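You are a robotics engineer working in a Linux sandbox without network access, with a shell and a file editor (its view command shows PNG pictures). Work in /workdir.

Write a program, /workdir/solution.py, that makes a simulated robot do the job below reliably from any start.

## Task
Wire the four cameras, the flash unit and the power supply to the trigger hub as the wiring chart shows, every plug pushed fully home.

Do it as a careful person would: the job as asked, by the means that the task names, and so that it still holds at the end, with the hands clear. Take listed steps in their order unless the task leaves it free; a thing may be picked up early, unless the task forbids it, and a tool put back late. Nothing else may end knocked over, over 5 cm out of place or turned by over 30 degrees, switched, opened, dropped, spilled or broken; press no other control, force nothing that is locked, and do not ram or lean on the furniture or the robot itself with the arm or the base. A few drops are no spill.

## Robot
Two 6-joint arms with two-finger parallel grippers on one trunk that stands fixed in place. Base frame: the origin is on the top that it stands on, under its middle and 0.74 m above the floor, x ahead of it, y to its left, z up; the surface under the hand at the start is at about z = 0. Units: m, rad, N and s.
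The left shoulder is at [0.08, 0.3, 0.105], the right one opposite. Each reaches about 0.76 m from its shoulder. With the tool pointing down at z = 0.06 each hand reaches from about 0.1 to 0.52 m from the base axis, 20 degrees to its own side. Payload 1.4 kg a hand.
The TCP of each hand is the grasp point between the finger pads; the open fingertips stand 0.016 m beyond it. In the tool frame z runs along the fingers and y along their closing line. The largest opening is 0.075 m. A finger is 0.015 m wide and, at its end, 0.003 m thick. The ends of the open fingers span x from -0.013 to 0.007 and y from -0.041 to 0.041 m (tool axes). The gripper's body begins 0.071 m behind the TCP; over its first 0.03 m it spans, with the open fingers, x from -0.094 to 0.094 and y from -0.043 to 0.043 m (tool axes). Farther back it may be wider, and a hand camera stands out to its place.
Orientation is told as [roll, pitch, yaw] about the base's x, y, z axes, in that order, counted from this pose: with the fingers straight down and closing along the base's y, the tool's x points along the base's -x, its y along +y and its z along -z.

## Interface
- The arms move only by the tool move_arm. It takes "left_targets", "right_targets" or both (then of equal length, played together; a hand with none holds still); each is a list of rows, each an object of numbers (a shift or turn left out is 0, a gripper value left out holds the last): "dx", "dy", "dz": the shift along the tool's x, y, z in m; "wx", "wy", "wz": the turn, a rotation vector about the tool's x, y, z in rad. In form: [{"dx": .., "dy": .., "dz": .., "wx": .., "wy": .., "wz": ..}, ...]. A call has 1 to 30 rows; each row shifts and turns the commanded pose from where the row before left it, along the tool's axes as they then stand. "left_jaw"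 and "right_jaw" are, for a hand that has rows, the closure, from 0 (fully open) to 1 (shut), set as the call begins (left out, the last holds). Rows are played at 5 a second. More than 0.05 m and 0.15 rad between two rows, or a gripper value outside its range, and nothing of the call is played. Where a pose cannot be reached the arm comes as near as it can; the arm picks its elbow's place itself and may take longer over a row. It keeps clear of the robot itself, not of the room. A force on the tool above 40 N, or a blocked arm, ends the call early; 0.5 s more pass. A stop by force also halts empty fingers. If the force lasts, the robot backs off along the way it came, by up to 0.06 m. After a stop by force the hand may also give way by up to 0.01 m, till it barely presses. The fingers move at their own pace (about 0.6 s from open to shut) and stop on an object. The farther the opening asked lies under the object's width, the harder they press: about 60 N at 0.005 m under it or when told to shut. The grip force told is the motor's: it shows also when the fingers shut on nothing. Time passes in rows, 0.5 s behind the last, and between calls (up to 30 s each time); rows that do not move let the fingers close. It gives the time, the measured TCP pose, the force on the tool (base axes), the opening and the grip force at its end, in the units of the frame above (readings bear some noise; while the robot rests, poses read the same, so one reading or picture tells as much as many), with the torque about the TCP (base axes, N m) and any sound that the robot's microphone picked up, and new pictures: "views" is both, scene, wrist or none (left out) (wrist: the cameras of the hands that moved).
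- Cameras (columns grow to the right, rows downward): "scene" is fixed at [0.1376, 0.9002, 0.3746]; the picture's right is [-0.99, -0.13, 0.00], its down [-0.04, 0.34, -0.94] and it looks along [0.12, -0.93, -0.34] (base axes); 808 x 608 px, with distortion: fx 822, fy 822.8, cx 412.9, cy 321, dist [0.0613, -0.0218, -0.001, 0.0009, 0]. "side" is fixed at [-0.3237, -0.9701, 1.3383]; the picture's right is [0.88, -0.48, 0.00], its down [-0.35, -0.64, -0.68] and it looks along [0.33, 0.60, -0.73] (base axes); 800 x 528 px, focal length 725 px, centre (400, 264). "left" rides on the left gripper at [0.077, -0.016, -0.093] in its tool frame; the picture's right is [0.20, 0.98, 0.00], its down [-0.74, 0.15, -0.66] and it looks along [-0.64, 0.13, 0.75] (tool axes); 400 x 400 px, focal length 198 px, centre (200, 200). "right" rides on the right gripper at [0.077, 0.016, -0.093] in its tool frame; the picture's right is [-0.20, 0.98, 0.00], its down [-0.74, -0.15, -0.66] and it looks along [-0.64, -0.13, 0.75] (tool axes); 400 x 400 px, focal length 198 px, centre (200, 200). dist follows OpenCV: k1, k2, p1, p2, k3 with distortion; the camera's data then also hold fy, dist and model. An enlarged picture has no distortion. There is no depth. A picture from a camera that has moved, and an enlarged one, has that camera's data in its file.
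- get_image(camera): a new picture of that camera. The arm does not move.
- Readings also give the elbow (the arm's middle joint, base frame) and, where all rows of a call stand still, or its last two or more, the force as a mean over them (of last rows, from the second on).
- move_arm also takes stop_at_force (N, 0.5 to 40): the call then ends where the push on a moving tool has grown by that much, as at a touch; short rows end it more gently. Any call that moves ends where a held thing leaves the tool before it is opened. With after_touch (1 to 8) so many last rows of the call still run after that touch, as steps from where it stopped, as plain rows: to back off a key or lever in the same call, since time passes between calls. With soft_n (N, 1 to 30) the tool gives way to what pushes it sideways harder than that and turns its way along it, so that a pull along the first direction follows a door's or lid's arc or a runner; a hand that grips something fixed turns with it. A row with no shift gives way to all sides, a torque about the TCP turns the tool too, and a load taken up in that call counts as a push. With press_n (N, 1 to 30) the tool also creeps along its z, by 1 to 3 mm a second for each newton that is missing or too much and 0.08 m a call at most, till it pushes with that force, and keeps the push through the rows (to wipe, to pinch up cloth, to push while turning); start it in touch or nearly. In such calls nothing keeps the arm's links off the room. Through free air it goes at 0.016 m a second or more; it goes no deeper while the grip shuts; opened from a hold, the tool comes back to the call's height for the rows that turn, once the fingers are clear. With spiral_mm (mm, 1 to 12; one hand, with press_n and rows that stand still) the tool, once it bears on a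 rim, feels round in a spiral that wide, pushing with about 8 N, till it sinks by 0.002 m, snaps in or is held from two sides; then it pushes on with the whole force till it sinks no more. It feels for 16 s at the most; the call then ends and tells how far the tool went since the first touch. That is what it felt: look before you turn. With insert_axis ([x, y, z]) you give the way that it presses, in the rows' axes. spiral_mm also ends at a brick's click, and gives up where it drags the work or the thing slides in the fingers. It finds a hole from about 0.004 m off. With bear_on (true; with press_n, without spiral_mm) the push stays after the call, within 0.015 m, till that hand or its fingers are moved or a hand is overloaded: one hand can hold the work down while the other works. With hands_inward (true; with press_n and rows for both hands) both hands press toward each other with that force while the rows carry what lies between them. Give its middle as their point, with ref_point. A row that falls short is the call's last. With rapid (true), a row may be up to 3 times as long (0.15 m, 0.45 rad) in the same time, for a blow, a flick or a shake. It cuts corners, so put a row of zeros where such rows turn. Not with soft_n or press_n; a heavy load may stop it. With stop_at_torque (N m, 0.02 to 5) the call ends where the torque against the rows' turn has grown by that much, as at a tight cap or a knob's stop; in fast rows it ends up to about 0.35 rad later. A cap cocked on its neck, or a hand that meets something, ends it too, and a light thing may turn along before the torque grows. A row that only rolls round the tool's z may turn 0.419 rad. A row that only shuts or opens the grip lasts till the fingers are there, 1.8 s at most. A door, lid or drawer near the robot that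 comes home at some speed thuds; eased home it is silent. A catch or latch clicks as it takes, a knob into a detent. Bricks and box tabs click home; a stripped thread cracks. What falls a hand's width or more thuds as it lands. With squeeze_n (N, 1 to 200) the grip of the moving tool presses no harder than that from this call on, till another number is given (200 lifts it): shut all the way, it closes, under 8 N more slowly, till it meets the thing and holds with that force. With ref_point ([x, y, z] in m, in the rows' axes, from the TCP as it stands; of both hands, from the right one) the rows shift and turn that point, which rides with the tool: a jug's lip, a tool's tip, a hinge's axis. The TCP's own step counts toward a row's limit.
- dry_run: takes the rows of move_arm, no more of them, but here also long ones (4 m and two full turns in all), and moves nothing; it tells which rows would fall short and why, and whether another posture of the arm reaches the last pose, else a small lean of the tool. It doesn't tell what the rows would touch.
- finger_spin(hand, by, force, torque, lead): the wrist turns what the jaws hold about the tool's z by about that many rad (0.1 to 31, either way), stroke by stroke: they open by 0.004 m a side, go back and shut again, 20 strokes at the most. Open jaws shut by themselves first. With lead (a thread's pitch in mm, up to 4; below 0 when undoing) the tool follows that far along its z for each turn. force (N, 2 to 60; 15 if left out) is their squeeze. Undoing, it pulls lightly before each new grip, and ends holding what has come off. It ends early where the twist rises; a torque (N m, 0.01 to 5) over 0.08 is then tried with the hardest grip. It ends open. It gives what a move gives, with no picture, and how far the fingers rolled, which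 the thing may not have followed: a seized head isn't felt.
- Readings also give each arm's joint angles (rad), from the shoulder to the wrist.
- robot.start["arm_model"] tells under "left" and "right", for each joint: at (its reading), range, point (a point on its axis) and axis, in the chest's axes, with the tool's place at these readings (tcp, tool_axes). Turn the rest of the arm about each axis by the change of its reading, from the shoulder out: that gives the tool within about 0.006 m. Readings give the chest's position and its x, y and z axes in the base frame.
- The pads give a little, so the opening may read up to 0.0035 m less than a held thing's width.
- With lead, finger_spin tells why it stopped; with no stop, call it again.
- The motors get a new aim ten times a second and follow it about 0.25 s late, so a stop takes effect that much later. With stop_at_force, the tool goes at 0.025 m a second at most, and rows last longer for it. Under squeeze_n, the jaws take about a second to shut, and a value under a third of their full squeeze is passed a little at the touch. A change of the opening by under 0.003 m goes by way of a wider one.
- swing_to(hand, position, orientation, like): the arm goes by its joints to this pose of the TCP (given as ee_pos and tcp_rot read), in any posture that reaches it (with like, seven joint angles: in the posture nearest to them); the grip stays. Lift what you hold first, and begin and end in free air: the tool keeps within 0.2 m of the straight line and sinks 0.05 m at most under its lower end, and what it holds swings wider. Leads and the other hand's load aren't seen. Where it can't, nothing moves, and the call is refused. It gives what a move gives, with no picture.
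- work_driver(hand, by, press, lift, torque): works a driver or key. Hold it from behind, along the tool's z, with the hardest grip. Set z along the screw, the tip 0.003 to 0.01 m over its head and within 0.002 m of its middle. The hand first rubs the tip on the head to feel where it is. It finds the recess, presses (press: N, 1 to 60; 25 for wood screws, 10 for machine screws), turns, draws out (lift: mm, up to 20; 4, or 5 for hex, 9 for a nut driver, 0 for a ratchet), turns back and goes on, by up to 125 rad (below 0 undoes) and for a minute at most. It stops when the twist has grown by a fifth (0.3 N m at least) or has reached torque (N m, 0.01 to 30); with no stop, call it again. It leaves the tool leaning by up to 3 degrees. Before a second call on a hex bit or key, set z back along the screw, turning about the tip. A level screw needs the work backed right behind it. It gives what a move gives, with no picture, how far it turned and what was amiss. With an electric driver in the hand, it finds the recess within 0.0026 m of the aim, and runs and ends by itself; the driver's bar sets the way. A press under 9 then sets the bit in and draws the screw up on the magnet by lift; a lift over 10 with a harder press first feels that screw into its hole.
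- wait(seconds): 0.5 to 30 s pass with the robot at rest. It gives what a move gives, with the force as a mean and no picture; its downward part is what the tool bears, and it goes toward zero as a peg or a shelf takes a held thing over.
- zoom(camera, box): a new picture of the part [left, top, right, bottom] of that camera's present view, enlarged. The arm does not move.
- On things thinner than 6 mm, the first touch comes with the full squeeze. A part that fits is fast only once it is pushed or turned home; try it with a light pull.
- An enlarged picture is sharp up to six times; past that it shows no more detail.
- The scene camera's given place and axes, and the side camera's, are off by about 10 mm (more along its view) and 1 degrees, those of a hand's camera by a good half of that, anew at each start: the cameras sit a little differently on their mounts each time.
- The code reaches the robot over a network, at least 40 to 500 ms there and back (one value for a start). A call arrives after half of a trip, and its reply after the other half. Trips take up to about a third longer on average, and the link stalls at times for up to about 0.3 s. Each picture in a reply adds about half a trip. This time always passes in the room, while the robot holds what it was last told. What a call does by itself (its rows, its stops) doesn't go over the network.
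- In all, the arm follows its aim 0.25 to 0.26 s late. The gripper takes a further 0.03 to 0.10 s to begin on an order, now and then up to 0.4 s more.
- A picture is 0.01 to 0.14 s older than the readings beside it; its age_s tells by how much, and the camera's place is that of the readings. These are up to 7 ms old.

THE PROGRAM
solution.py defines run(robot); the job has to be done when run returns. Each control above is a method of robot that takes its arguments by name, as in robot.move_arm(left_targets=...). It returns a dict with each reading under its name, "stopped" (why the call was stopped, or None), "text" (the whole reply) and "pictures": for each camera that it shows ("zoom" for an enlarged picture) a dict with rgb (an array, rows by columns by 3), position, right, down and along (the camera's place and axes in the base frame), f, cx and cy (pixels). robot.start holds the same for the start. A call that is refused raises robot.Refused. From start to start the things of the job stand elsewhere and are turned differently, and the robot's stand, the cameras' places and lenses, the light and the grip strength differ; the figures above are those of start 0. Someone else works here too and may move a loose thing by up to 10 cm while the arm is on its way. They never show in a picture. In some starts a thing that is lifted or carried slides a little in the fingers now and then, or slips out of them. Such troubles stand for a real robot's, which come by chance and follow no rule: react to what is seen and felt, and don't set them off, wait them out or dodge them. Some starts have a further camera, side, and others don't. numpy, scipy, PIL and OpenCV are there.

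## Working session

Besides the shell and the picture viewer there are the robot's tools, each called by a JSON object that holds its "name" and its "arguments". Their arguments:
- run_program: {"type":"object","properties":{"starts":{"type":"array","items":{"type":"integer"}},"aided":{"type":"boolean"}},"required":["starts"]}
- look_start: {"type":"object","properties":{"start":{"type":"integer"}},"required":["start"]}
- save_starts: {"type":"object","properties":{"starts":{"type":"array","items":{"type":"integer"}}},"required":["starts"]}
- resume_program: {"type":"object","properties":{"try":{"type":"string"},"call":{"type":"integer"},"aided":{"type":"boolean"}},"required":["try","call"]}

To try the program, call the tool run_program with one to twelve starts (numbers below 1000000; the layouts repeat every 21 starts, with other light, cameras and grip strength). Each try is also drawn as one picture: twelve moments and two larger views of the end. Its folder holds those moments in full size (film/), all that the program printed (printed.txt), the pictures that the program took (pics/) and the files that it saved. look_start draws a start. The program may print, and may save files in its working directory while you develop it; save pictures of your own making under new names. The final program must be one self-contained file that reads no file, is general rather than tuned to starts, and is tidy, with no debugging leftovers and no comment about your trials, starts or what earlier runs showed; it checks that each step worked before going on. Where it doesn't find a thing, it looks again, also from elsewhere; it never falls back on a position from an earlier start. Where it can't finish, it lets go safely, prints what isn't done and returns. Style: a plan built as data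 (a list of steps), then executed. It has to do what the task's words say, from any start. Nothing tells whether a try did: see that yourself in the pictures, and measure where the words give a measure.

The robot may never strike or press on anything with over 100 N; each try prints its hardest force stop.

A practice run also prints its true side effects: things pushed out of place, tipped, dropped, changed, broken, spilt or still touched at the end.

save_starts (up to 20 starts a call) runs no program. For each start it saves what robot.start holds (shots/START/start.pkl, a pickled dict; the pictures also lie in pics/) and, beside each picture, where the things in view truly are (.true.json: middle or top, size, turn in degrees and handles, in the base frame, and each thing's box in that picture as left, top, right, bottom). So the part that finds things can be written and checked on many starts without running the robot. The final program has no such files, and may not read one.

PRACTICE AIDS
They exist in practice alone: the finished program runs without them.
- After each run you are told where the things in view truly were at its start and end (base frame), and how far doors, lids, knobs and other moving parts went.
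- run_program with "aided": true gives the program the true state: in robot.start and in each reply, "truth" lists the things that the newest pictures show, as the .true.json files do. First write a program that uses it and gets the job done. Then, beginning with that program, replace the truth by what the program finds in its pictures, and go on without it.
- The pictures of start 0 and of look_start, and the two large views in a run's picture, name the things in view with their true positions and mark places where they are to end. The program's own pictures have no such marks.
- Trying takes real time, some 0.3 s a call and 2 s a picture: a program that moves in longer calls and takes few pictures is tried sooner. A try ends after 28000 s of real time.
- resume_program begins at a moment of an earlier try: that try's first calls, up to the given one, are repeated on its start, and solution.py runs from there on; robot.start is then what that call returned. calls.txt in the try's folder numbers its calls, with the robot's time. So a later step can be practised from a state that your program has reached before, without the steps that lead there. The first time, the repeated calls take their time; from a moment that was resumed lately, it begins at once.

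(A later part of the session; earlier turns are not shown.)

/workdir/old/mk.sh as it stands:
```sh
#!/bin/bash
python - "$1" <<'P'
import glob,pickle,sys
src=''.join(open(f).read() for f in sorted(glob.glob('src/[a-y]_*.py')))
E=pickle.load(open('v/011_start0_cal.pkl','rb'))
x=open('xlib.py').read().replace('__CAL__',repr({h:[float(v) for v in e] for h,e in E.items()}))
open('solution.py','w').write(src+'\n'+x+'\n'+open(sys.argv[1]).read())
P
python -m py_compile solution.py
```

```bash
cd /workdir && cat src/a_geometry.py src/b_hand.py src/f_plug.py
```

```text
"""Wire the cameras, the flash unit and the power supply to the trigger hub.

The hands' cameras are first calibrated against what they see. From then on all poses are given
in the row's frame: x into the devices' front faces, y to the left from the hub's middle, z up
from the table.
"""
import contextlib
import itertools
from dataclasses import dataclass

import cv2
import numpy as np
from numpy.lib.stride_tricks import sliding_window_view
from scipy import ndimage
from scipy.optimize import linear_sum_assignment
from scipy.spatial.transform import Rotation

MM = 0.001
AHEAD, LEFT, UP = np.eye(3)
FINGERS_DOWN = np.diag([-1.0, 1.0, -1.0])


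class Trouble(Exception):
    """A step did not go as planned."""


# ---------------------------------------------------------------- geometry

def turn(vector):
    return cv2.Rodrigues(np.asarray(vector, float).reshape(3, 1))[0]


def turn_vector(matrix):
    return Rotation.from_matrix(matrix[:3, :3]).as_rotvec()


def frame(position=(0, 0, 0), rotation=np.eye(3)):
    pose = np.eye(4)
    pose[:3, :3], pose[:3, 3] = rotation, position
    return pose


def nudge(step):
    """The frame of a shift and a rotation vector, given as six numbers."""
    return frame(step[:3], turn(step[3:]))


def inverse(pose):
    return frame(-pose[:3, :3].T @ pose[:3, 3], pose[:3, :3].T)


def apply(pose, points):
    return np.asarray(points) @ pose[:3, :3].T + pose[:3, 3]


def shifted(pose, shift):
    return frame(pose[:3, 3] + shift, pose[:3, :3])


def difference(goal, pose):
    """Shift and rotation vector that take pose to goal."""
    return np.r_[goal[:3, 3] - pose[:3, 3], turn_vector(goal[:3, :3] @ pose[:3, :3].T)]


def tool_pose(position, roll_pitch_yaw):
    return frame(position, Rotation.from_euler("xyz", roll_pitch_yaw).as_matrix() @ FINGERS_DOWN)


def picture_pose(picture):
    axes = np.array([picture["right"], picture["down"], picture["along"]]).T
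    return frame(picture["position"], Rotation.from_matrix(axes).as_matrix())


def unit(vectors):
    return vectors / np.maximum(np.linalg.norm(vectors, axis=-1, keepdims=True), 1e-12)


def wrap(angle):
    return (angle + np.pi) % (2 * np.pi) - np.pi


def heading(pose):
    return np.arctan2(pose[1, 0], pose[0, 0])


def level(pose):
    return frame(pose[:3, 3], turn(heading(pose) * UP))


def grid(origin, down, across):
    """Points origin + d + a, with a row for each d in down and a column for each a in across."""
    return origin + np.asarray(down)[:, None] + np.asarray(across)[None]


def peak(values):
    return np.unravel_index(np.argmax(values), values.shape)


# ---------------------------------------------------------------- an arm's model

SAG = np.array([0.0, 3.3, 0.9, 6.7, 10.9, 7.6]) * 1e-3  # rad a link yields for each N m
HAND_WEIGHT, HAND_CENTRE = 10.0, np.array([0.01, 0.0, -0.12])


class Chain:
    """An arm's joints, and what calibration has found out about them and the hand's camera."""

    def __init__(self, start, name):
        model = start["arm_model"][name]
        chest = frame(start["chest position"], np.array(start["chest axes"]).T)
        self.moving = [i for i, (low, high) in enumerate(model["range"]) if high > low]
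        self.home = np.array(model["at"])[self.moving]
        self.limits = np.array(model["range"])[self.moving]
        self.points = apply(chest, np.array(model["point"])[self.moving])
        self.axes = unit(np.array(model["axis"])[self.moving] @ chest[:3, :3].T)
        self.twists = np.zeros((6, 4, 4))
        self.twists[:, :3, :3] = np.cross(np.eye(3), self.axes[:, None])
        self.twists[:, :3, 3] = np.cross(self.points, self.axes)
        tool_axes = Rotation.from_matrix(np.array(model["tool_axes"]).T).as_matrix()
        self.tool = chest @ frame(model["tcp"], tool_axes)
        self.lens = (inverse(tool_pose(start[name + "_ee_pos"], start[name + "_tcp_rot"]))
                     @ picture_pose(start["pictures"][name]))
        self.world = np.eye(4)
        self.errors = np.zeros(15)  # joint offsets, the camera's shift and turn, the arm's shift

    @property
    def mount(self):
        """The camera's frame in the tool's."""
        return self.lens @ nudge(self.errors[6:12])

    @property
    def base(self):
        return self.world @ frame(self.errors[12:])

    def forward(self, angles):
        """The tool's pose as the robot would read it, and its Jacobian; also for many postures."""
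        turned = (angles - self.home)[..., None, None]
        steps = (np.eye(4) + np.sin(turned) * self.twists
                 + (1 - np.cos(turned)) * (self.twists @ self.twists))
        for joint in range(1, 6):
            steps[..., joint, :, :] = steps[..., joint - 1, :, :] @ steps[..., joint, :, :]
        pose = steps[..., 5, :, :] @ self.tool
        axes = (steps[..., :3, :3] @ self.axes[..., None])[..., 0]
        points = (steps[..., :3, :3] @ self.points[..., None])[..., 0] + steps[..., :3, 3]
        columns = np.concatenate([np.cross(axes, pose[..., None, :3, 3] - points), axes], axis=-1)
        return pose, np.swapaxes(columns, -1, -2)

    def solve(self, goal, angles):
        """Joint angles for a pose as it would be read, starting from the given ones."""
        for _ in range(30):
            pose, jacobian = self.forward(angles)
            error = difference(goal, pose)
            if np.abs(error).max() < 1e-6:
                break
            step = np.linalg.solve(jacobian.T @ jacobian + 1e-6 * np.eye(6), jacobian.T @ error)
            angles = angles + step * min(1.0, 0.3 / np.abs(step).max())
        return angles

    def margin(self, angles):
        """How far the nearest joint is from an end of its range."""
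        return min((angles - self.limits[:, 0]).min(), (self.limits[:, 1] - angles).min())

    def torques(self, angles, force, point):
        """The joint torques of a force that acts at a point of the tool."""
        pose, jacobian = self.forward(angles)
        moment = np.cross(pose[..., :3, :3] @ point, force)
        wrench = np.concatenate(np.broadcast_arrays(force, moment), axis=-1)
        return np.sum(jacobian * wrench[..., None], axis=-2)

    def bend(self, angles):
        """By how much the links stand off the joints' readings."""
        return self.errors[:6] + SAG * self.torques(angles, -HAND_WEIGHT * UP, HAND_CENTRE)

    def true_pose(self, angles):
        return self.base @ self.forward(angles + self.bend(angles))[0]

    def true_angles(self, goal, angles):
        """The joint readings, near the given ones, at which the tool truly stands at goal."""
        links = self.solve(inverse(self.base) @ goal, angles + self.errors[:6])
        return links - self.bend(links - self.bend(links))


class View:
    """A picture of a hand's camera, with the arm's state when it was taken."""

    def __init__(self, picture, chain, angles):
        self.rgb = np.ascontiguousarray(picture["rgb"])
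        self.focal = picture["f"]
        self.centre = np.array([picture["cx"], picture["cy"]]) - 0.5
        self.chain, self.angles = chain, angles
        self.free = np.ones(self.rgb.shape[:2], np.float32)  # 0 where the gripper is in the way
        self.locate()

    def locate(self):
        self.tool = self.chain.true_pose(self.angles)
        self.pose = self.tool @ self.chain.mount
        self.eye = self.pose[:3, 3]

    def pixels(self, local):
        """Where points given in the camera's axes show."""
        return local[..., :2] / np.maximum(local[..., 2:], 1e-3) * self.focal + self.centre

    def project(self, points):
        return self.pixels(apply(inverse(self.pose), points))

    def directions(self, pixels):
        """Unit rays through pixels, in the camera's axes."""
        flat = (np.asarray(pixels, float) - self.centre) / self.focal
        return unit(np.concatenate([flat, np.ones_like(flat[..., :1])], axis=-1))

    def unwarp(self, points):
        """The colours at a grid of points in space, and where they can be seen."""
        pixels = self.project(points).astype(np.float32)
        return (cv2.remap(self.rgb, pixels, None, cv2.INTER_LINEAR).astype(np.float32),
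                cv2.remap(self.free, pixels, None, cv2.INTER_LINEAR) > 0.99)


# ---------------------------------------------------------------- moving a hand

ROW_KEYS = ("dx", "dy", "dz", "wx", "wy", "wz")
FULL_OPENING = 0.075
JOINT_STIFFNESS = np.array([80.0, 80.0, 80.0, 10.0, 10.0, 10.0])  # N m / rad
SHIVERS = np.array(list(itertools.product((1, -1), repeat=6))) * (0.013, 0.027, 0.025, 0.025, 0.023, 0.014)
FADING = np.linspace(1, 0.25, 12)
FOLDED = np.array([0, 0, 0.025, 0, 0, 0])  # brings the hand nearer to its shoulder
SNAG = 6.5 * MM  # more than a free arm misses its aim by


class Hand:
    """One arm, commanded in true poses."""

    def __init__(self, robot, name):
        self.robot, self.name = robot, name
        self.side = 1 if name == "left" else -1
        self.chain = Chain(robot.start, name)
        self.read(robot.start)
        self.aim = self.angles
        self.last_high = self.angles  # the last posture well above the table
        self.snapped = False

    def read(self, reply):
        reading = tool_pose(reply[self.name + "_ee_pos"], reply[self.name + "_tcp_rot"])
        rough = np.array(reply[self.name + "_joint angles"])[self.chain.moving]
        self.angles = self.chain.solve(reading, rough)
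        self.force = np.array(reply[self.name + "_wrist_force"])
        self.opening = reply[self.name + "_grip_width"]

    @property
    def pose(self):
        return self.chain.true_pose(self.angles)

    def angles_at(self, goal):
        return self.chain.true_angles(goal, self.angles)

    def route(self, goals, step=0.035, angles=None):
        """Joint angles along straight lines through the goals, or None if they are out of reach."""
        angles = self.aim if angles is None else angles
        here, way = self.chain.true_pose(angles), []
        least = min(0.03, self.chain.margin(angles) - 0.005)
        for goal in goals:
            change = difference(goal, here)
            count = int(max(np.linalg.norm(change[:3]) / step, np.linalg.norm(change[3:]) / 0.12)) + 1
            for part in np.arange(1, count + 1) / count:
                pose = frame(here[:3, 3] + part * change[:3], turn(part * change[3:]) @ here[:3, :3])
                angles = self.chain.true_angles(pose, angles)
                missed = np.abs(difference(pose, self.chain.true_pose(angles))).max() > 3e-4
                if missed or self.chain.margin(angles) < least:
                    return None
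                way.append(angles)
            here = goal
        return way

    def rows(self, way):
        poses = self.chain.forward(np.array([self.aim, *way]))[0]
        steps = [inverse(a) @ b for a, b in zip(poses, poses[1:])]
        return [dict(zip(ROW_KEYS, map(float, [*step[:3, 3], *turn_vector(step)]))) for step in steps]

    def can_reach(self, goals):
        """Whether the hand can go through the goals with a little room left to the robot's body."""
        way = self.route(goals, step=0.06)
        if way is None:
            return False
        way = np.array(way[::-(len(way) // 30 + 1)][::-1]) + FOLDED
        reply = self.robot.dry_run(**{self.name + "_targets": self.rows(way)})
        return "fall short" not in reply["text"]

    def play(self, way, opening=None):
        """Send joint angles as rows."""
        options = {} if opening is None else {self.name + "_jaw": 1 - opening / FULL_OPENING}
        for first in range(0, len(way), 30):
            part = way[first:first + 30]
            try:
                reply = self.robot.move_arm(**{self.name + "_targets": self.rows(part)}, **options)
            except self.robot.Refused as refusal:
                raise Trouble(f"the {self.name} arm refused a move: {refusal}") from refusal
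            self.read(reply)
            self.snapped |= "snap" in reply["text"]
            self.aim = part[-1]
            if reply["stopped"] or "out of reach" in reply["text"]:
                self.aim = self.angles
                raise Trouble(f"the {self.name} arm stopped: {reply['stopped'] or 'out of reach'}")
            high = np.array(part)[self.chain.forward(np.array(part))[0][:, 2, 3] > 0.095]
            self.last_high = high[-1] if len(high) else self.last_high

    def plan(self, goals, step=0.035):
        way = self.route(goals, step)
        if way is None:
            raise Trouble(f"a pose is out of the {self.name} arm's reach")
        return way

    def move(self, *goals, step=0.035, opening=None):
        self.play(self.plan(goals, step), opening)

    def shiver(self, way, point=np.zeros(3), fading=FADING):
        """The way with a shiver of the joints, which frees them from friction and fades at its end.

        The joints swing so that a given point of the tool stays nearly still.
        """
        moves = SHIVERS @ self.chain.torques(way[-1], np.eye(3), point).T
        swing = SHIVERS[np.linalg.norm(moves, axis=1).argmin()]
        centres = list(way[:-1]) + [way[-1]] * len(fading)
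        sizes = np.r_[np.full(len(way) - 1, fading[0]), fading]
        return [centre + swing * size * (-1) ** i for i, (centre, size) in enumerate(zip(centres, sizes))] + way[-1:]

    def glide(self, *goals, step=0.035, opening=None):
        """Move through the goals, and end at the last one without friction holding the arm back."""
        way = self.plan(goals, step)
        self.play(way + self.shiver(way[-1:]), opening)

    def settle(self, *goals, step=0.035, opening=None, laden=False):
        """Glide through free air, and make up in later moves for what the arm misses its aim by.

        A laden arm that misses it by much is held back by the lead.
        """
        for _ in range(3):
            self.glide(*goals, step=step, opening=opening)
            off = np.linalg.norm(self.chain.true_pose(self.aim)[:3, 3] - self.pose[:3, 3])
            if off > 0.003: say('      lag', round(off * 1000, 1), laden, self.force)  #DBG
            if laden and off > SNAG:
                raise Trouble("the lead is caught")
            self.aim = self.aim + np.clip(off / 0.003, 0.35, 0.9) * (self.angles - self.aim)
            if off < SNAG:
                break
            goals = goals[-1:]

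    def ramp(self, aim, hold=2):
        count = int(np.abs(aim - self.aim).max() / 0.05) + 1
        self.play(list(np.linspace(self.aim, aim, count + 1)[1:]) + [aim] * hold)

    def grip(self, opening):
        self.play([self.aim] * 7, opening)

    def lean(self, force, point):
        """The change of aim with which the soft joints put a force on a point of the tool."""
        force = self.chain.base[:3, :3].T @ force
        return self.chain.torques(self.angles + self.chain.errors[:6], force, point) / JOINT_STIFFNESS

    def view(self, box=None):
        """A picture of the hand's camera, or an enlarged part of it."""
        if box is None:
            picture = self.robot.get_image(camera=self.name)["pictures"][self.name]
        else:
            picture = self.robot.zoom(camera=self.name, box=[int(v) for v in box])["pictures"]["zoom"]
        return View(picture, self.chain, self.angles)

    def close_up(self, point, half):
        """An enlarged picture of a point's surroundings."""
        lens = self.robot.start["pictures"][self.name]
        local = apply(inverse(self.pose @ self.chain.mount), point)
        middle = np.round(local[:2] / local[2] * lens["f"] + (lens["cx"], lens["cy"]))
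        middle = np.clip(middle, half, len(lens["rgb"]) - half)
        return self.view([*(middle - half), *(middle + half)])


# ---------------------------------------------------------------- a plug seen from close by

def plug_parts(kind):
    """Points whose hulls are a plug's body, strain relief, tip and the start of its cable."""
    def rings(*rings):
        turns = np.linspace(0, 2 * np.pi, 16, endpoint=False)
        return np.array([(x, r * np.cos(a), r * np.sin(a)) for x, r in rings for a in turns])

    rounding, signs = kind.rounding, np.array(list(itertools.product((-1, 1), repeat=3)))
    ball = rounding * unit(np.array(list(itertools.product((-1.0, 0.0, 1.0), repeat=3))))
    corners = signs * (np.array([BODY, kind.width, kind.height]) / 2 - rounding) - BODY / 2 * AHEAD
    tail = -BODY - RELIEF
    if kind is DATA:
        tip = signs * (kind.tip / 2, 6 * MM, 2.25 * MM) + kind.tip / 2 * AHEAD
    else:
        radius = (kind.hole[0] - 0.8 * MM) / 2
        tip = rings((0, radius), (kind.tip - radius, radius), (kind.tip, radius / 2))
    return ((corners[:, None] + ball).reshape(-1, 3), rings((-BODY, 3.7 * MM), (tail, 2.6 * MM)), tip,
            rings((tail, 2.5 * MM), (tail - 0.02, 6 * MM)))


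def plug_outline(view, kind, pose):
    """Points on the outline of a plug's body and relief, with the outward normals in the picture."""
    hulls = []
    for part in plug_parts(kind):
        pixels = view.project(apply(pose, part))
        order = cv2.convexHull(pixels.astype(np.float32), returnPoints=False)[:, 0]
        edges = np.roll(pixels[order], -1, axis=0) - pixels[order]
        hulls.append((part[order], pixels[order], edges, unit(edges)[:, ::-1] * (1, -1)))
    points, normals = [], []
    for (corners, _, edges, outward), covers, count in ((hulls[0], (1, 3), 120), (hulls[1], (0, 3), 40)):
        ends = np.r_[0, np.cumsum(np.linalg.norm(edges, axis=1))]
        where = np.interp((np.arange(count) + 0.5) / count * ends[-1], ends, np.arange(len(ends)))
        edge = where.astype(int)
        on_edge = corners[edge] + (where - edge)[:, None] * (np.roll(corners, -1, axis=0) - corners)[edge]
        pixels = view.project(apply(pose, on_edge))
        shown = np.all([np.sum((pixels[:, None] - hulls[k][1]) * hulls[k][3], axis=2).max(axis=1) > 1
                        for k in covers], axis=0)
        points.append(on_edge[shown])
        normals.append(outward[edge][shown])
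    return np.concatenate(points), np.concatenate(normals)


def fit_plug(views, kind, guess, spread, reach=2.0):
    """Move a plug's outline onto the edges in the views. Gives its pose and how well that fits.

    spread tells how far the guess may be off, along and about the plug's own axes;
    edges draw the outline from about reach mm away.
    """
    images = [cv2.GaussianBlur(np.log(view.rgb.astype(np.float32) + 15), (0, 0), 1.0) for view in views]
    change, offsets = np.zeros(6), np.linspace(-2.5, 2.5, 41)
    for width in np.r_[np.geomspace(reach, 0.25, 14), 0.25, 0.25]:
        pose, rows, targets, weights, fits = guess @ nudge(change), [], [], [], []
        for view, image in zip(views, images):
            points, normals = plug_outline(view, kind, pose)
            pixels = view.project(apply(pose, points))
            scale = view.focal * MM / np.linalg.norm(pose[:3, 3] - view.eye)
            lines = (pixels[:, None] + normals[:, None] * (offsets * width * scale)[:, None]).astype(np.float32)
            free = cv2.remap(view.free, lines, None, cv2.INTER_LINEAR) > 0.99
            profile = cv2.remap(image, lines, None, cv2.INTER_LINEAR, borderMode=cv2.BORDER_REPLICATE)
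            slope = np.linalg.norm(np.gradient(profile, offsets * width, axis=1), axis=2)
            edge = free * slope ** 2 / (slope ** 2 + 0.6 ** 2)
            pull = edge ** 2 * np.exp(-offsets ** 2 / 2)
            moves = [view.project(apply(guess @ nudge(change + 1e-5 * axis), points)) - pixels
                     for axis in np.eye(6)]
            rows.append(np.sum(np.array(moves) * normals, axis=2).T / 1e-5 / scale)
            targets.append(pull @ offsets * width / (pull.sum(axis=1) + 1e-9))
            weights.append(free[:, 20] * pull.max(axis=1) / (pull.max(axis=1) + 0.1) / (0.5 + width) ** 2)
            fits.append(edge[free[:, 20], 16:25].max(axis=1))
        rows, targets, weights, fits = map(np.concatenate, (rows, targets, weights, fits))
        prior = 1 / np.square(spread)
        change = change + np.linalg.solve(rows.T * weights @ rows + np.diag(prior),
                                          rows.T @ (weights * targets) - prior * change)
    return guess @ nudge(change), float(fits.mean()) if len(fits) > 10 else 0.0


def find_plug(view, plug):
    """The pose of a loose plug in a close view of where it should be, or None."""
    kind, middle = plug.kind, plug.middle[:2]
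    found = TableMap([view], middle - 0.055, middle + 0.055, 0.8 * MM, 0.007).plugs(kind, 0.3)
    guesses = [other.pose for other in found if np.linalg.norm(other.middle - plug.middle) < 0.025][:2]
    rolls = [(np.eye(4), 1.0)] + [(frame(0.003 * UP, turn(np.pi / 2 * AHEAD)), 0.8)] * (kind is DATA)
    colour = sum(lead_colours(view.rgb.astype(np.float32), view.free > 0.5).values())
    inside = np.array(list(itertools.product(np.linspace(-0.9, -0.1, 9), *[np.linspace(-0.3, 0.3, 5)] * 2)))
    best, most = None, 0
    scores = []  #DBG
    for guess, (roll, trust) in itertools.product(guesses + [level(plug.pose)], rolls):
        pose, fit = fit_plug([view], kind, guess @ roll, (0.003, 0.003, 0.002, 0.2, 0.08, 0.1), 3.0)
        pixels = view.project(apply(pose, inside * (BODY, kind.width, kind.height)))
        score = trust * fit * np.mean(ndimage.map_coordinates(colour, pixels.T[::-1], order=1) > 0.3) ** 3
        scores.append(round(float(score), 2))  #DBG
        off = np.linalg.norm(apply(pose, -BODY / 2 * AHEAD) - plug.middle)
        if score > 0.2 and off < 0.025 and score / (1 + (off / 0.015) ** 2) > most:
            best, most = pose, score / (1 + (off / 0.015) ** 2)
    say('   hover', *([] if best is None else [show(inverse(plug.pose) @ best), 'z', round(best[2, 3] * 1000, 1)]), scores); keep('lost' if best is None else 'hover', view, kind, plug.pose if best is None else best)  #DBG
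    return best


def cable_evidence(view, plug, kind, points):
    """From -0.5 to 0.5, how much a close view of a plug shows a cable of this kind at a grid of points."""
    evidence = (lead_colours(view.rgb.astype(np.float32), view.free > 0.5)[kind] - 0.5) * view.free
    for part in plug_parts(plug.kind):
        cv2.fillConvexPoly(evidence, cv2.convexHull(view.project(apply(plug.pose, part)).astype(np.int32)), 0)
    return ndimage.map_coordinates(evidence, view.project(points).T[::-1], order=1).T


def cable_on_nose(view, plug):
    """Whether a cable runs across the front of a plug, so that it would be lifted with it."""
    aside = np.outer((1, -1), plug.kind.width / 2 + np.linspace(0.004, 0.012, 5)).ravel()
    along = np.arange(-0.024, plug.kind.tip + 0.003, 0.001)
    points = apply(level(plug.pose), grid(0.003 * UP, np.outer(aside, LEFT), np.outer(along, AHEAD)))
    clear_of_row = points[..., 0] < -0.018
    return any((cable_evidence(view, plug, kind, points) * clear_of_row).max(axis=1).min() > 0.3 for kind in KINDS)


def cable_as_seen(view, plug, kind, course):
    """The part of a cable's course near a plug, shifted to where a close view of the plug shows it."""
    near = course[np.linalg.norm(course[:, :2] - plug.middle[:2], axis=1) < 0.075]
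    steps = np.linspace(-0.02, 0.02, 21)
    shifts = grid(0, np.outer(steps, AHEAD), np.outer(steps, LEFT)).reshape(-1, 3)
    scores = cable_evidence(view, plug, kind, near + shifts[:, None]).sum(axis=1)
    best = np.argmax(scores - np.linalg.norm(shifts, axis=1) / 0.008)
    return near + shifts[best] if scores[best] > -0.5 else near[:0]
```

```bash
cd /workdir && cat sm.sh pk.py mk.sh; ./sm.sh 035 94 | grep -v "^PLACE.* -> 1$"; ./sm.sh 035 87 | grep -v "^PLACE.* -> 1$"
```

```text
#!/bin/bash
# sm.sh RUN [START]
for d in runs/$1_start${2:-*}; do echo "== $d"; grep -E "^order|^PLACE|HOME|TROUBLE|Error|Trouble|END|stopped|RELAY|NOT" $d/dbg.txt | cut -c1-${W:-150} | uniq -c | sed 's/^ *1 //' | awk '/HOME/{printf " -> %s\n",$NF; o=0; next} {if(o)printf "\n"; printf "%s",$0; o=1} END{print ""}'; done
from dev import *
K=kept(sys.argv[1]); out=[]
for i in map(int,sys.argv[2:]):
    e=K[i]
    if e[0]=='socket':
        im=overlay(e[1],None,None,0.8,f'{i} socket'); p=(e[1].project(e[3])+.5)*0.8; cv2.circle(im,(int(319-p[0]),int(319-p[1])),3,(0,255,0),1); out.append(im)
    else: out.append(overlay(e[1],e[2],e[3],0.8,f'{i} {e[0]}'))
mont(out,'v/a.png',4)
#!/bin/bash
cd /workdir
if [ "$1" = final ]; then cat src/[a-y]_*.py | grep -v '#DBG$' > solution.py; else cat src/[a-y]_*.py xdev.py $1 > solution.py; fi
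python -m py_compile solution.py
== runs/035_start94
order 5.99 [('green', 77), ('blue', -43), ('red', 231), ('power', 381), ('yellow', -80), ('flash', -268)]
RELAY sync [-166.3 -268.8    6. ] 10 -> [-170.  -243.8    6. ] 17 right -0.25 0.022 0.0 FLASH
RELAY sync [-170.  -247.5    6. ] 15 -> [-170.  -272.5    6. ] 8 right -0.25 0.022 0.0 FLASH
RELAY sync [-171.3 -271.3    6. ] 10 -> [-170.  -246.3    6. ] 17 right -0.25 0.022 0.0 FLASH
RELAY sync [-171.3 -248.8    6. ] 20 -> [-170.  -223.8    6. ] 27 right 0 0.05 0 FLASH
RELAY sync [-168.8 -226.3    6. ] 25 -> [-170.  -251.3    6. ] 19 right -0.25 0.022 0.0 FLASH
RELAY sync [-170.  -251.3    6. ] 15 -> [-182.5 -226.3    6. ] 23 right -0.25 0.022 0.0 FLASH
RELAY sync [-183.8 -228.8    6. ] 25 -> [-182.5 -253.8    6. ] 18 right -0.25 0.022 0.0 FLASH
RELAY sync [-182.5 -253.8    6. ] 20 -> [-170.  -228.8    6. ] 26 right -0.25 0.022 0.0 FLASH
RELAY sync [-170.  -232.5    6. ] 25 -> [-170.  -257.5    6. ] 19 right -0.25 0.022 0.0 FLASH
RELAY sync [-171.3 -258.8    6. ] 15 -> [-170.  -233.8    6. ] 22 right -0.25 0.022 0.0 FLASH
PLACE sync [-171.3 -235.     6. ] 25 -> FLASH right -0.5 65
TROUBLE the plug lies otherwise than it seemed
RELAY sync [-169.5 -235.5    7.3] 22 -> [-170.  -260.5    6. ] 15 right 0 0.05 0 FLASH
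RELAY sync [-168.8 -258.8    6. ] 10 -> [-170.  -233.8    6. ] 17 right -0.25 0.022 0.0 FLASH
RELAY sync [-168.8 -236.3    6. ] 20 -> [-170.  -261.3    6. ] 13 right -0.25 0.022 0.0 FLASH
RELAY sync [-172.5 -260.     6. ] 15 -> [-170. -235.    6.] 22 right -0.25 0.022 0.0 FLASH
RELAY sync [-170.  -238.8    6. ] 20 -> [-170.  -263.8    6. ] 13 right -0.25 0.022 0.0 FLASH
NOT DONE 10
END 1696 cpu 126
== runs/035_start87
order 11.35 [('yellow', 30), ('red', 200), ('green', 72), ('power', 412), ('blue', -128), ('flash', -304)]
RELAY power [ 10. 345.   6.] 0 -> [-57.5 320.    6. ] -7 left -0.5 0.05 0 POWER
TROUBLE something is in the fingers' way
RELAY power [  8.7 343.7   6. ] 0 -> [-57.5 318.7   6. ] -7 left -0.5 0.05 0 POWER
TROUBLE something is in the fingers' way
RELAY power [ 11.2 345.    6. ] 0 -> [-57.5 320.    6. ] -7 left -0.5 0.05 0 POWER
TROUBLE something is in the fingers' way
RELAY power [ 12.5 345.    6. ] 0 -> [-57.5 320.    6. ] -7 left -0.5 0.05 0 POWER
TROUBLE something is in the fingers' way
RELAY power [  8.7 343.7   6. ] 0 -> [-57.5 318.7   6. ] -7 left -0.5 0.05 0 POWER
TROUBLE something is in the fingers' way
RELAY power [ 12.5 343.7   6. ] 0 -> [-57.5 318.7   6. ] -7 left -0.5 0.05 0 POWER
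END 1586 cpu 107
```

```bash
cd /workdir && cat dev.py xdev.py u44.py u34.py u63.py; grep -n "RELAY" -A8 runs/035_start87/dbg.txt | cut -c1-170 | head -90
```

```text
import pickle,glob,json,time,sys,copy,os
for _f in sorted(glob.glob('/workdir/src/[a-y]_*.py')): exec(compile(open(_f).read(),_f,'exec'))
np.set_printoptions(precision=2,suppress=True,linewidth=200)
from mont import mont
def load_survey(run):
    log=pickle.load(open(f'runs/{run}/log.pkl','rb')); st=log[0][1]
    ch={h:Chain(st,h) for h in('left','right')}; out={}
    for e in log[1:]:
        h=e[0].lstrip('f') if e[0][0]=='f' else e[0]; o=e[3]; c=ch[h]
        q=c.solve(tool_pose(o[h+'_ee_pos'],o[h+'_tcp_rot']),np.array(o[h+'_joint angles'])[c.moving])
        qc=c.solve(frame(e[1],e[2]),q); q=q-np.array([2.5,0.3,0,0.6,1.7,1.6])*MM*np.clip((qc-q)/0.004,-1,1)
        out.setdefault(e[0],[]).append([View(p,c,q) for p in [o['pictures'][h]]+e[4]])
    return st,ch,out
def truth_plugs(s):
    T={}
    for f in glob.glob(f'shots/{s%21}/pics/*.true.json'):
        for t in json.load(open(f))['things']:
            if 'plug' in t['name']: T[tuple(t['centre'])]=t
    return list(T.values())
RUNS=['011_start0','011_start3','010_start5','011_start6','011_start9','011_start11']
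def old_views(run):
    st,ch,S=load_survey(run); views=[];tips={};close=[]
    for h in ch:
        full=[v[0] for v in S[h]]; z=[v[1] for v in S[h][:6]]
        f=copy.copy(z[0]); f.rgb=np.zeros_like(f.rgb); f.rgb[40:]=S['f'+h][0][1].rgb[:-40]
        full[0].free=(~ndimage.binary_dilation(gripper_silhouette(full),iterations=3)).astype(np.float32)
        for vs in S[h]:
            for v in vs: mask_gripper(v,full[0])
        views+=full+z; close+=z; tips[ch[h]]=fingertip_rays(z+[f])
    return st,ch,S,views,tips,close
def overlay(v,kind,pose,k=1.25,txt=''):
    im=cv2.resize((v.rgb[...,::-1]*(0.75+0.25*v.free[...,None])).astype(np.uint8),None,fx=k,fy=k,interpolation=cv2.INTER_CUBIC)
    if pose is not None:
        P,N=plug_outline(v,kind,pose)
        for p in v.project(apply(pose,P)): cv2.circle(im,tuple(((p+.5)*k*16-8).astype(int)),10,(0,255,0),-1,cv2.LINE_AA,4)
        cv2.circle(im,tuple(((v.project(apply(pose,kind.tip*AHEAD))+.5)*k).astype(int)),2,(255,0,255),-1)
    im=np.ascontiguousarray(im[::-1,::-1]); cv2.putText(im,txt,(4,14),0,.45,(0,255,255)); return im
def say(*a): print(*a)
def keep(*a): pass
def show(P): return f'{P[:3,3]*1000} {np.degrees(turn_vector(P))}'
def _back(o):
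    K={k.name:k for k in KINDS}
    if isinstance(o,list): return [_back(x) for x in o]
    if not isinstance(o,dict): return o
    if o['T']=='View':
        v=View.__new__(View); v.__dict__.update(o); v.free=np.unpackbits(o['free']).reshape(400,400).astype(np.float32); v.chain=Chain.__new__(Chain); v.chain.__dict__.update(o['chain']); return v
    if o['T']=='Kind': return K[o['name']]
    if o['T']=='Socket': return next(s for s in SOCKETS if s.name==o['name'])
    if o['T']=='Plug': return Plug(K[o['kind']],o['pose'],o['score'])
def kept(run):
    f=open(glob.glob(f'runs/{run}*/keep.pkl')[0],'rb'); out=[]
    while 1:
        try: t,a=pickle.load(f); out.append((t,*_back(a)))
        except EOFError: return out
SURV=[0,1,2,4,7,8,12,13,16,18]
def survey_of(s,run='026'):
    _,views,tips=kept(f'{run}_start{s}/')[0] if 0 else kept_exact(f'{run}_start{s}')[0]
    n=len(views)//2; T={}
    for k in(0,1):
        c=views[k*n].chain; T[c]=tips[k]
        for v in views[k*n:(k+1)*n]: v.chain=c
    return views,T,[v for v in views if v.focal>300]
def kept_exact(run):
    f=open(f'runs/{run}/keep.pkl','rb'); out=[]
    while 1:
        try: t,a=pickle.load(f); out.append((t,*_back(a)))
        except EOFError: return out
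kept=kept_exact
def cal_of(s):
    fn=f'v/cal{s}.pkl'; views,T,close=survey_of(s)
    C=Calibration.__new__(Calibration); C.views,C.tips=views,T
    if not os.path.exists(fn): pickle.dump(matched_rays(views),open(fn,'wb'))
    C.pairs,C.rays=pickle.load(open(fn,'rb')); return C,close
def report(s,C):
    views=C.views; n=len(views)//2; out=f'{s:2d} '
    W=views[0].chain.world; R=inverse(W); out+=f'row {R[:3,3]*1000} {np.degrees(turn_vector(R))}'
    pts,rg,miss=C.crossings(); ok=(np.abs(miss)<0.002)&(rg.min(1)>0.05)&(rg.max(1)<0.4)
    for k in(0,1):
        own=ok&((C.pairs//n)==k).all(1); P=pts[own]
        t=P[(abs(P[:,2])<0.012)&(P[:,0]<-0.01)]; f=P[(abs(P[:,0])<0.012)&(P[:,2]>0.015)&(P[:,2]<0.075)&(abs(P[:,1])<0.33)]
        out+=f' | tab {np.median(t[:,2])*1000:.1f} ({len(t)}) face {np.median(f[:,0])*1000:.1f} ({len(f)})'
    # plugs against truth
    tv=[v for v in views if v.focal<300 and abs(heading(v.tool@frame(rotation=FINGERS_DOWN)))>1.1]
    M=TableMap(tv,*TABLE_AREA); A=[];B=[]
    TP=truth_plugs(s)
    for kind in KINDS:
        for p in M.plugs(kind,0.8):
            m=apply(p.pose,(kind.tip-BODY-RELIEF)/2*AHEAD); w=apply(R,m)
            t=min(TP,key=lambda t:np.linalg.norm(t['centre']-w))
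            if np.linalg.norm(t['centre']-w)<0.03: A.append(m[:2]); B.append(t['centre'][:2])
    A,B=np.array(A),np.array(B); a,b=A-A.mean(0),B-B.mean(0); z=(b@(1,1j)*np.conj(a@(1,1j))).sum()/np.sum(a**2)
    res=b@(1,1j)-a@(1,1j)*z/abs(z); org=B.mean(0)@(1,1j)-A.mean(0)@(1,1j)*z/abs(z)
    out+=f' | scale {abs(z):.4f} rms {np.sqrt(np.mean(abs(res)**2))*1000:.1f} org {org.real*1000:.1f} {org.imag*1000:.1f} {np.degrees(np.angle(z)):.2f}'
    print(out)
import pickle,time,traceback,zlib
_f=open('dbg.txt','w'); _k=open('keep.pkl','wb'); _t0=time.time()
np.set_printoptions(precision=1,suppress=True,linewidth=200)
def say(*a): print(*a,file=_f,flush=True)
def show(P): return f'{P[:3,3]*1000} {np.degrees(turn_vector(P))}'
def _plain(o):
    if isinstance(o,View): return dict(T='View',rgb=o.rgb,focal=o.focal,centre=o.centre,angles=o.angles,tool=o.tool,pose=o.pose,eye=o.eye,free=np.packbits(o.free>0.99),chain=dict(o.chain.__dict__))
    if isinstance(o,Kind): return dict(T='Kind',name=o.name)
    if isinstance(o,Socket): return dict(T='Socket',name=o.name)
    if isinstance(o,Plug): return dict(T='Plug',kind=o.kind.name,pose=o.pose,score=o.score)
    if isinstance(o,TableMap): return None
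    if isinstance(o,(list,tuple)): return [_plain(x) for x in o]
    return o
_n=[0]
def keep(tag,*a):
    pickle.dump((tag,_plain(a)),_k); _k.flush(); say(f'      [{_n[0]} {tag} t={time.time()-_t0:.0f}]') if tag in('table','lost') else None; _n[0]+=1
_run=run
def run(robot):
    say('Refused' , hasattr(robot,'Refused'))
    try: _run(robot)
    except Exception: say(traceback.format_exc())
    say('END',round(time.time()-_t0),'cpu',round(time.process_time()))
from dev import *
out=[]
for spec in sys.argv[1:]:
    run,idx=spec.split(':'); K=kept(run)
    for i in map(int,idx.split(',')):
        e=K[i]; im=overlay(e[1],e[2],e[3],0.95,f'{run[4:]} {i} {e[0]}'); out.append((255*(im/255)**0.65).astype(np.uint8))
mont(out,'v/a.png',4)
from dev import *
run=sys.argv[1]; K=kept(run); x0,x1,y0,y1=[float(a)/1000 for a in sys.argv[2:6]]; out=[]
for i in map(int,sys.argv[6:]):
    V=K[i][1]; c=np.array([(x0+x1)/2,(y0+y1)/2,0])
    V=sorted(V,key=lambda v:np.linalg.norm(v.project(c)-(200,150)))[:int(os.environ.get("N",2))]
    for v in V:
        pitch=max(x1-x0,y1-y0)/500
        pts=grid(0.005*UP,np.outer(np.arange(x1,x0,-pitch),AHEAD),np.outer(np.arange(y1,y0,-pitch),LEFT))
        im=cv2.remap(v.rgb,v.project(pts).astype(np.float32),None,cv2.INTER_CUBIC)[...,::-1]; im=np.ascontiguousarray((255*(im/255)**0.6).astype(np.uint8)); cv2.putText(im,str(i),(4,14),0,.5,(0,255,255)); out.append(im)
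mont(out,'v/a.png',int(os.environ.get('C',3)))
from dev import *
out=[]
for spec in sys.argv[1:]:
    run,idx=spec.split(':'); K=kept(run); idx=list(map(int,idx.split(',')))
    e=K[idx[0]]; held=inverse(e[1].tool)@e[3]
    for i in idx[1:]:
        v,kind=K[i][1],K[i][2]; R=[]
        for tilt in np.arange(-0.6,0.61,0.15):
          for x in (-0.005,0,0.005):
            for z in (-0.003,0,0.003):
                p=np.array([-0.02,0,0]); g=v.tool@held@frame(p+(x,0,z),turn(tilt*LEFT))@frame(-p)
                pose,fit=fit_plug([v],kind,g,(0.002,0.0004,0.002,0.015,0.05,0.01))
                s=inverse(v.tool@held)@pose; R.append((fit,pose,s,(round(tilt,2),x,z)))
        R.sort(key=lambda r:-r[0]); seen=[]
        for r in R:
            t=np.degrees(turn_vector(r[2])[1]); m=(apply(r[2],p)-p)*1000
            if all(abs(t-a)>3 or np.linalg.norm(m-b)>2 for a,b in seen):
                seen.append((t,m)); print(run,i,round(r[0],2),'tilt',round(t,1),'pivot moved',m.round(1),r[3])
                out.append((255*(overlay(v,kind,r[1],0.7,f'{i} {r[0]:.2f} {t:.0f}')/255)**0.7).astype(np.uint8))
            if len(seen)==2: break
mont(out,'v/a.png',6)
130:RELAY power [ 10. 345.   6.] 0 -> [-57.5 320.    6. ] -7 left -0.5 0.05 0 POWER
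131-   hover [ 0.8  3.3 -0.2] [1.3 2.  0.7] z 5.8 [0.75, 0.75]
132-   down [ 0.1 -3.   7.7] z 5.0 0.83 [-3.9 -0.6  3. ] [-0.1  1.8 -5. ]
133-   down [-0.4 -3.2  6.9] z 4.5 0.82 [-6.6 -1.   7.2] [ 0.1  3.6 -5. ]
134-   down [-1.5 -2.7  5.8] z 4.2 0.82 [-10.3  -1.8   7.4] [ 1.2  4.7 -5. ]
135-TROUBLE something is in the fingers' way
136-      [59 table t=871]
137-leads [(300, 10, 412, 0, 1.15), (100, 9, 344, 0, 1.07), (-20, -96, -128, 25, 1.12), (-228, -68, -189, 25, 1.1), (-100, -111, -304, 10, 1.07), (-300, -94, -369, 15, 1.
138:RELAY power [  8.7 343.7   6. ] 0 -> [-57.5 318.7   6. ] -7 left -0.5 0.05 0 POWER
139-   hover [ 2.3  5.  -0.5] [1.  1.8 0.7] z 5.5 [0.75, 0.22]
140-   down [-0.  -3.7  8.7] z 5.0 0.82 [-2.2 -0.3  6.2] [-0.1  2.6 -5. ]
141-   down [-0.6 -3.   7. ] z 4.4 0.82 [-8.7 -1.7  7. ] [ 0.4  3.7 -5. ]
142-   down [-1.5 -2.8  6.3] z 4.4 0.83 [-4.7  0.4  7.8] [ 1.3  5.  -5. ]
143-TROUBLE something is in the fingers' way
144-      [64 table t=913]
145-leads [(300, 9, 414, 0, 1.14), (100, 11, 345, 0, 1.15), (-20, -98, -128, 25, 1.1), (-228, -69, -189, 25, 1.13), (-100, -110, -303, 15, 1.11), (-300, -93, -368, 15, 1.
146:RELAY power [ 11.2 345.    6. ] 0 -> [-57.5 320.    6. ] -7 left -0.5 0.05 0 POWER
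147-   hover [-0.3  3.5 -0.6] [1.2 2.  0.7] z 5.4 [0.75, 0.75]
148-   down [-0.1 -2.8  8.3] z 4.9 0.82 [-1.6  0.1  4.2] [-0.1  1.6 -5. ]
149-   down [-0.3 -3.1  7.6] z 4.2 0.82 [-6.5 -0.8  6.7] [ 0.2  3.2 -5. ]
150-   down [-0.9 -3.1  7. ] z 4.3 0.83 [-6.6 -1.4  6.9] [ 0.7  4.1 -5. ]
151-TROUBLE something is in the fingers' way
152-      [69 table t=955]
153-leads [(300, 12, 414, 0, 1.14), (100, 12, 345, 0, 1.15), (-20, -98, -128, 25, 1.13), (-228, -69, -189, 25, 1.13), (-100, -109, -303, 15, 1.12), (-300, -93, -368, 15, 
154:RELAY power [ 12.5 345.    6. ] 0 -> [-57.5 320.    6. ] -7 left -0.5 0.05 0 POWER
155-   hover [-1.1  3.5 -0.4] [0.9 1.7 0.6] z 5.6 [0.76, 0.76]
156-   down [ 0.1 -3.5  9.1] z 4.7 0.82 [-5.1 -0.9  4.1] [ 0.   1.9 -5. ]
157-   down [-0.1 -3.8  8.1] z 4.1 0.83 [-8.8 -2.   6.3] [ 0.1  4.2 -5. ]
158-   down [-1.  -3.3  7. ] z 3.9 0.83 [-8.1 -1.9  7.1] [ 0.7  5.  -5. ]
159-TROUBLE something is in the fingers' way
160-      [74 table t=1000]
161-leads [(300, 7, 410, 0, 1.09), (100, 9, 344, 0, 1.15), (-20, -96, -128, 25, 1.07), (-228, -66, -188, 25, 1.11), (-100, -109, -301, 15, 1.14), (-300, -95, -369, 15, 1.
162:RELAY power [  8.7 343.7   6. ] 0 -> [-57.5 318.7   6. ] -7 left -0.5 0.05 0 POWER
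163-   hover [ 2.3  5.1 -0.5] [1.2 1.9 0.8] z 5.5 [0.75, 0.24]
164-   down [ 0.  -2.3  9. ] z 4.8 0.83 [-6.8 -1.5  2.2] [ 0.   1.2 -5. ]
165-   down [-0.5 -2.3  7.7] z 4.3 0.81 [-6.3 -0.7  6.6] [ 0.3  2.7 -5. ]
166-   down [-1.6 -1.8  6.9] z 4.1 0.82 [-8.  -2.4  7.1] [ 1.4  3.2 -5. ]
167-TROUBLE something is in the fingers' way
168-      [79 table t=1045]
169-leads [(300, 6, 411, 0, 1.04), (100, 12, 344, 0, 1.15), (-20, -96, -128, 25, 1.05), (-228, -68, -189, 25, 1.12), (-100, -108, -301, 15, 1.14), (-300, -93, -369, 15, 1
170:RELAY power [ 12.5 343.7   6. ] 0 -> [-57.5 318.7   6. ] -7 left -0.5 0.05 0 POWER
171-   hover [-2.8  5.2  0.4] [2.1 2.9 0.9] z 6.4 [0.76, 0.24]
172-   down [ 0.5 -1.6  6.9] z 5.8 0.82 [-0.5  1.2  2.6] [-0.6  0.8 -4.5]
173-   down [-0.5 -1.3  5.5] z 5.0 0.82 [-4.6 -1.3  5. ] [-0.3  1.  -5. ]
174-   down [-0.9 -1.3  5.1] z 4.8 0.81 [-4.2 -0.1  7. ] [ 0.1  2.2 -5. ]
175-   closed 1.5 [-4.6 -0.8  6.3]
176-      [84 table t=1099]
177-leads [(300, 10, 412, 0, 1.15), (100, -54, 312, -20, 1.14), (-20, -99, -128, 25, 1.08), (-228, -66, -188, 25, 1.13), (-100, -109, -303, 15, 1.14), (-300, -94, -370, 1
178-PLACE power [-53.8 312.5   6. ] -20 -> POWER left -0.5 85
```

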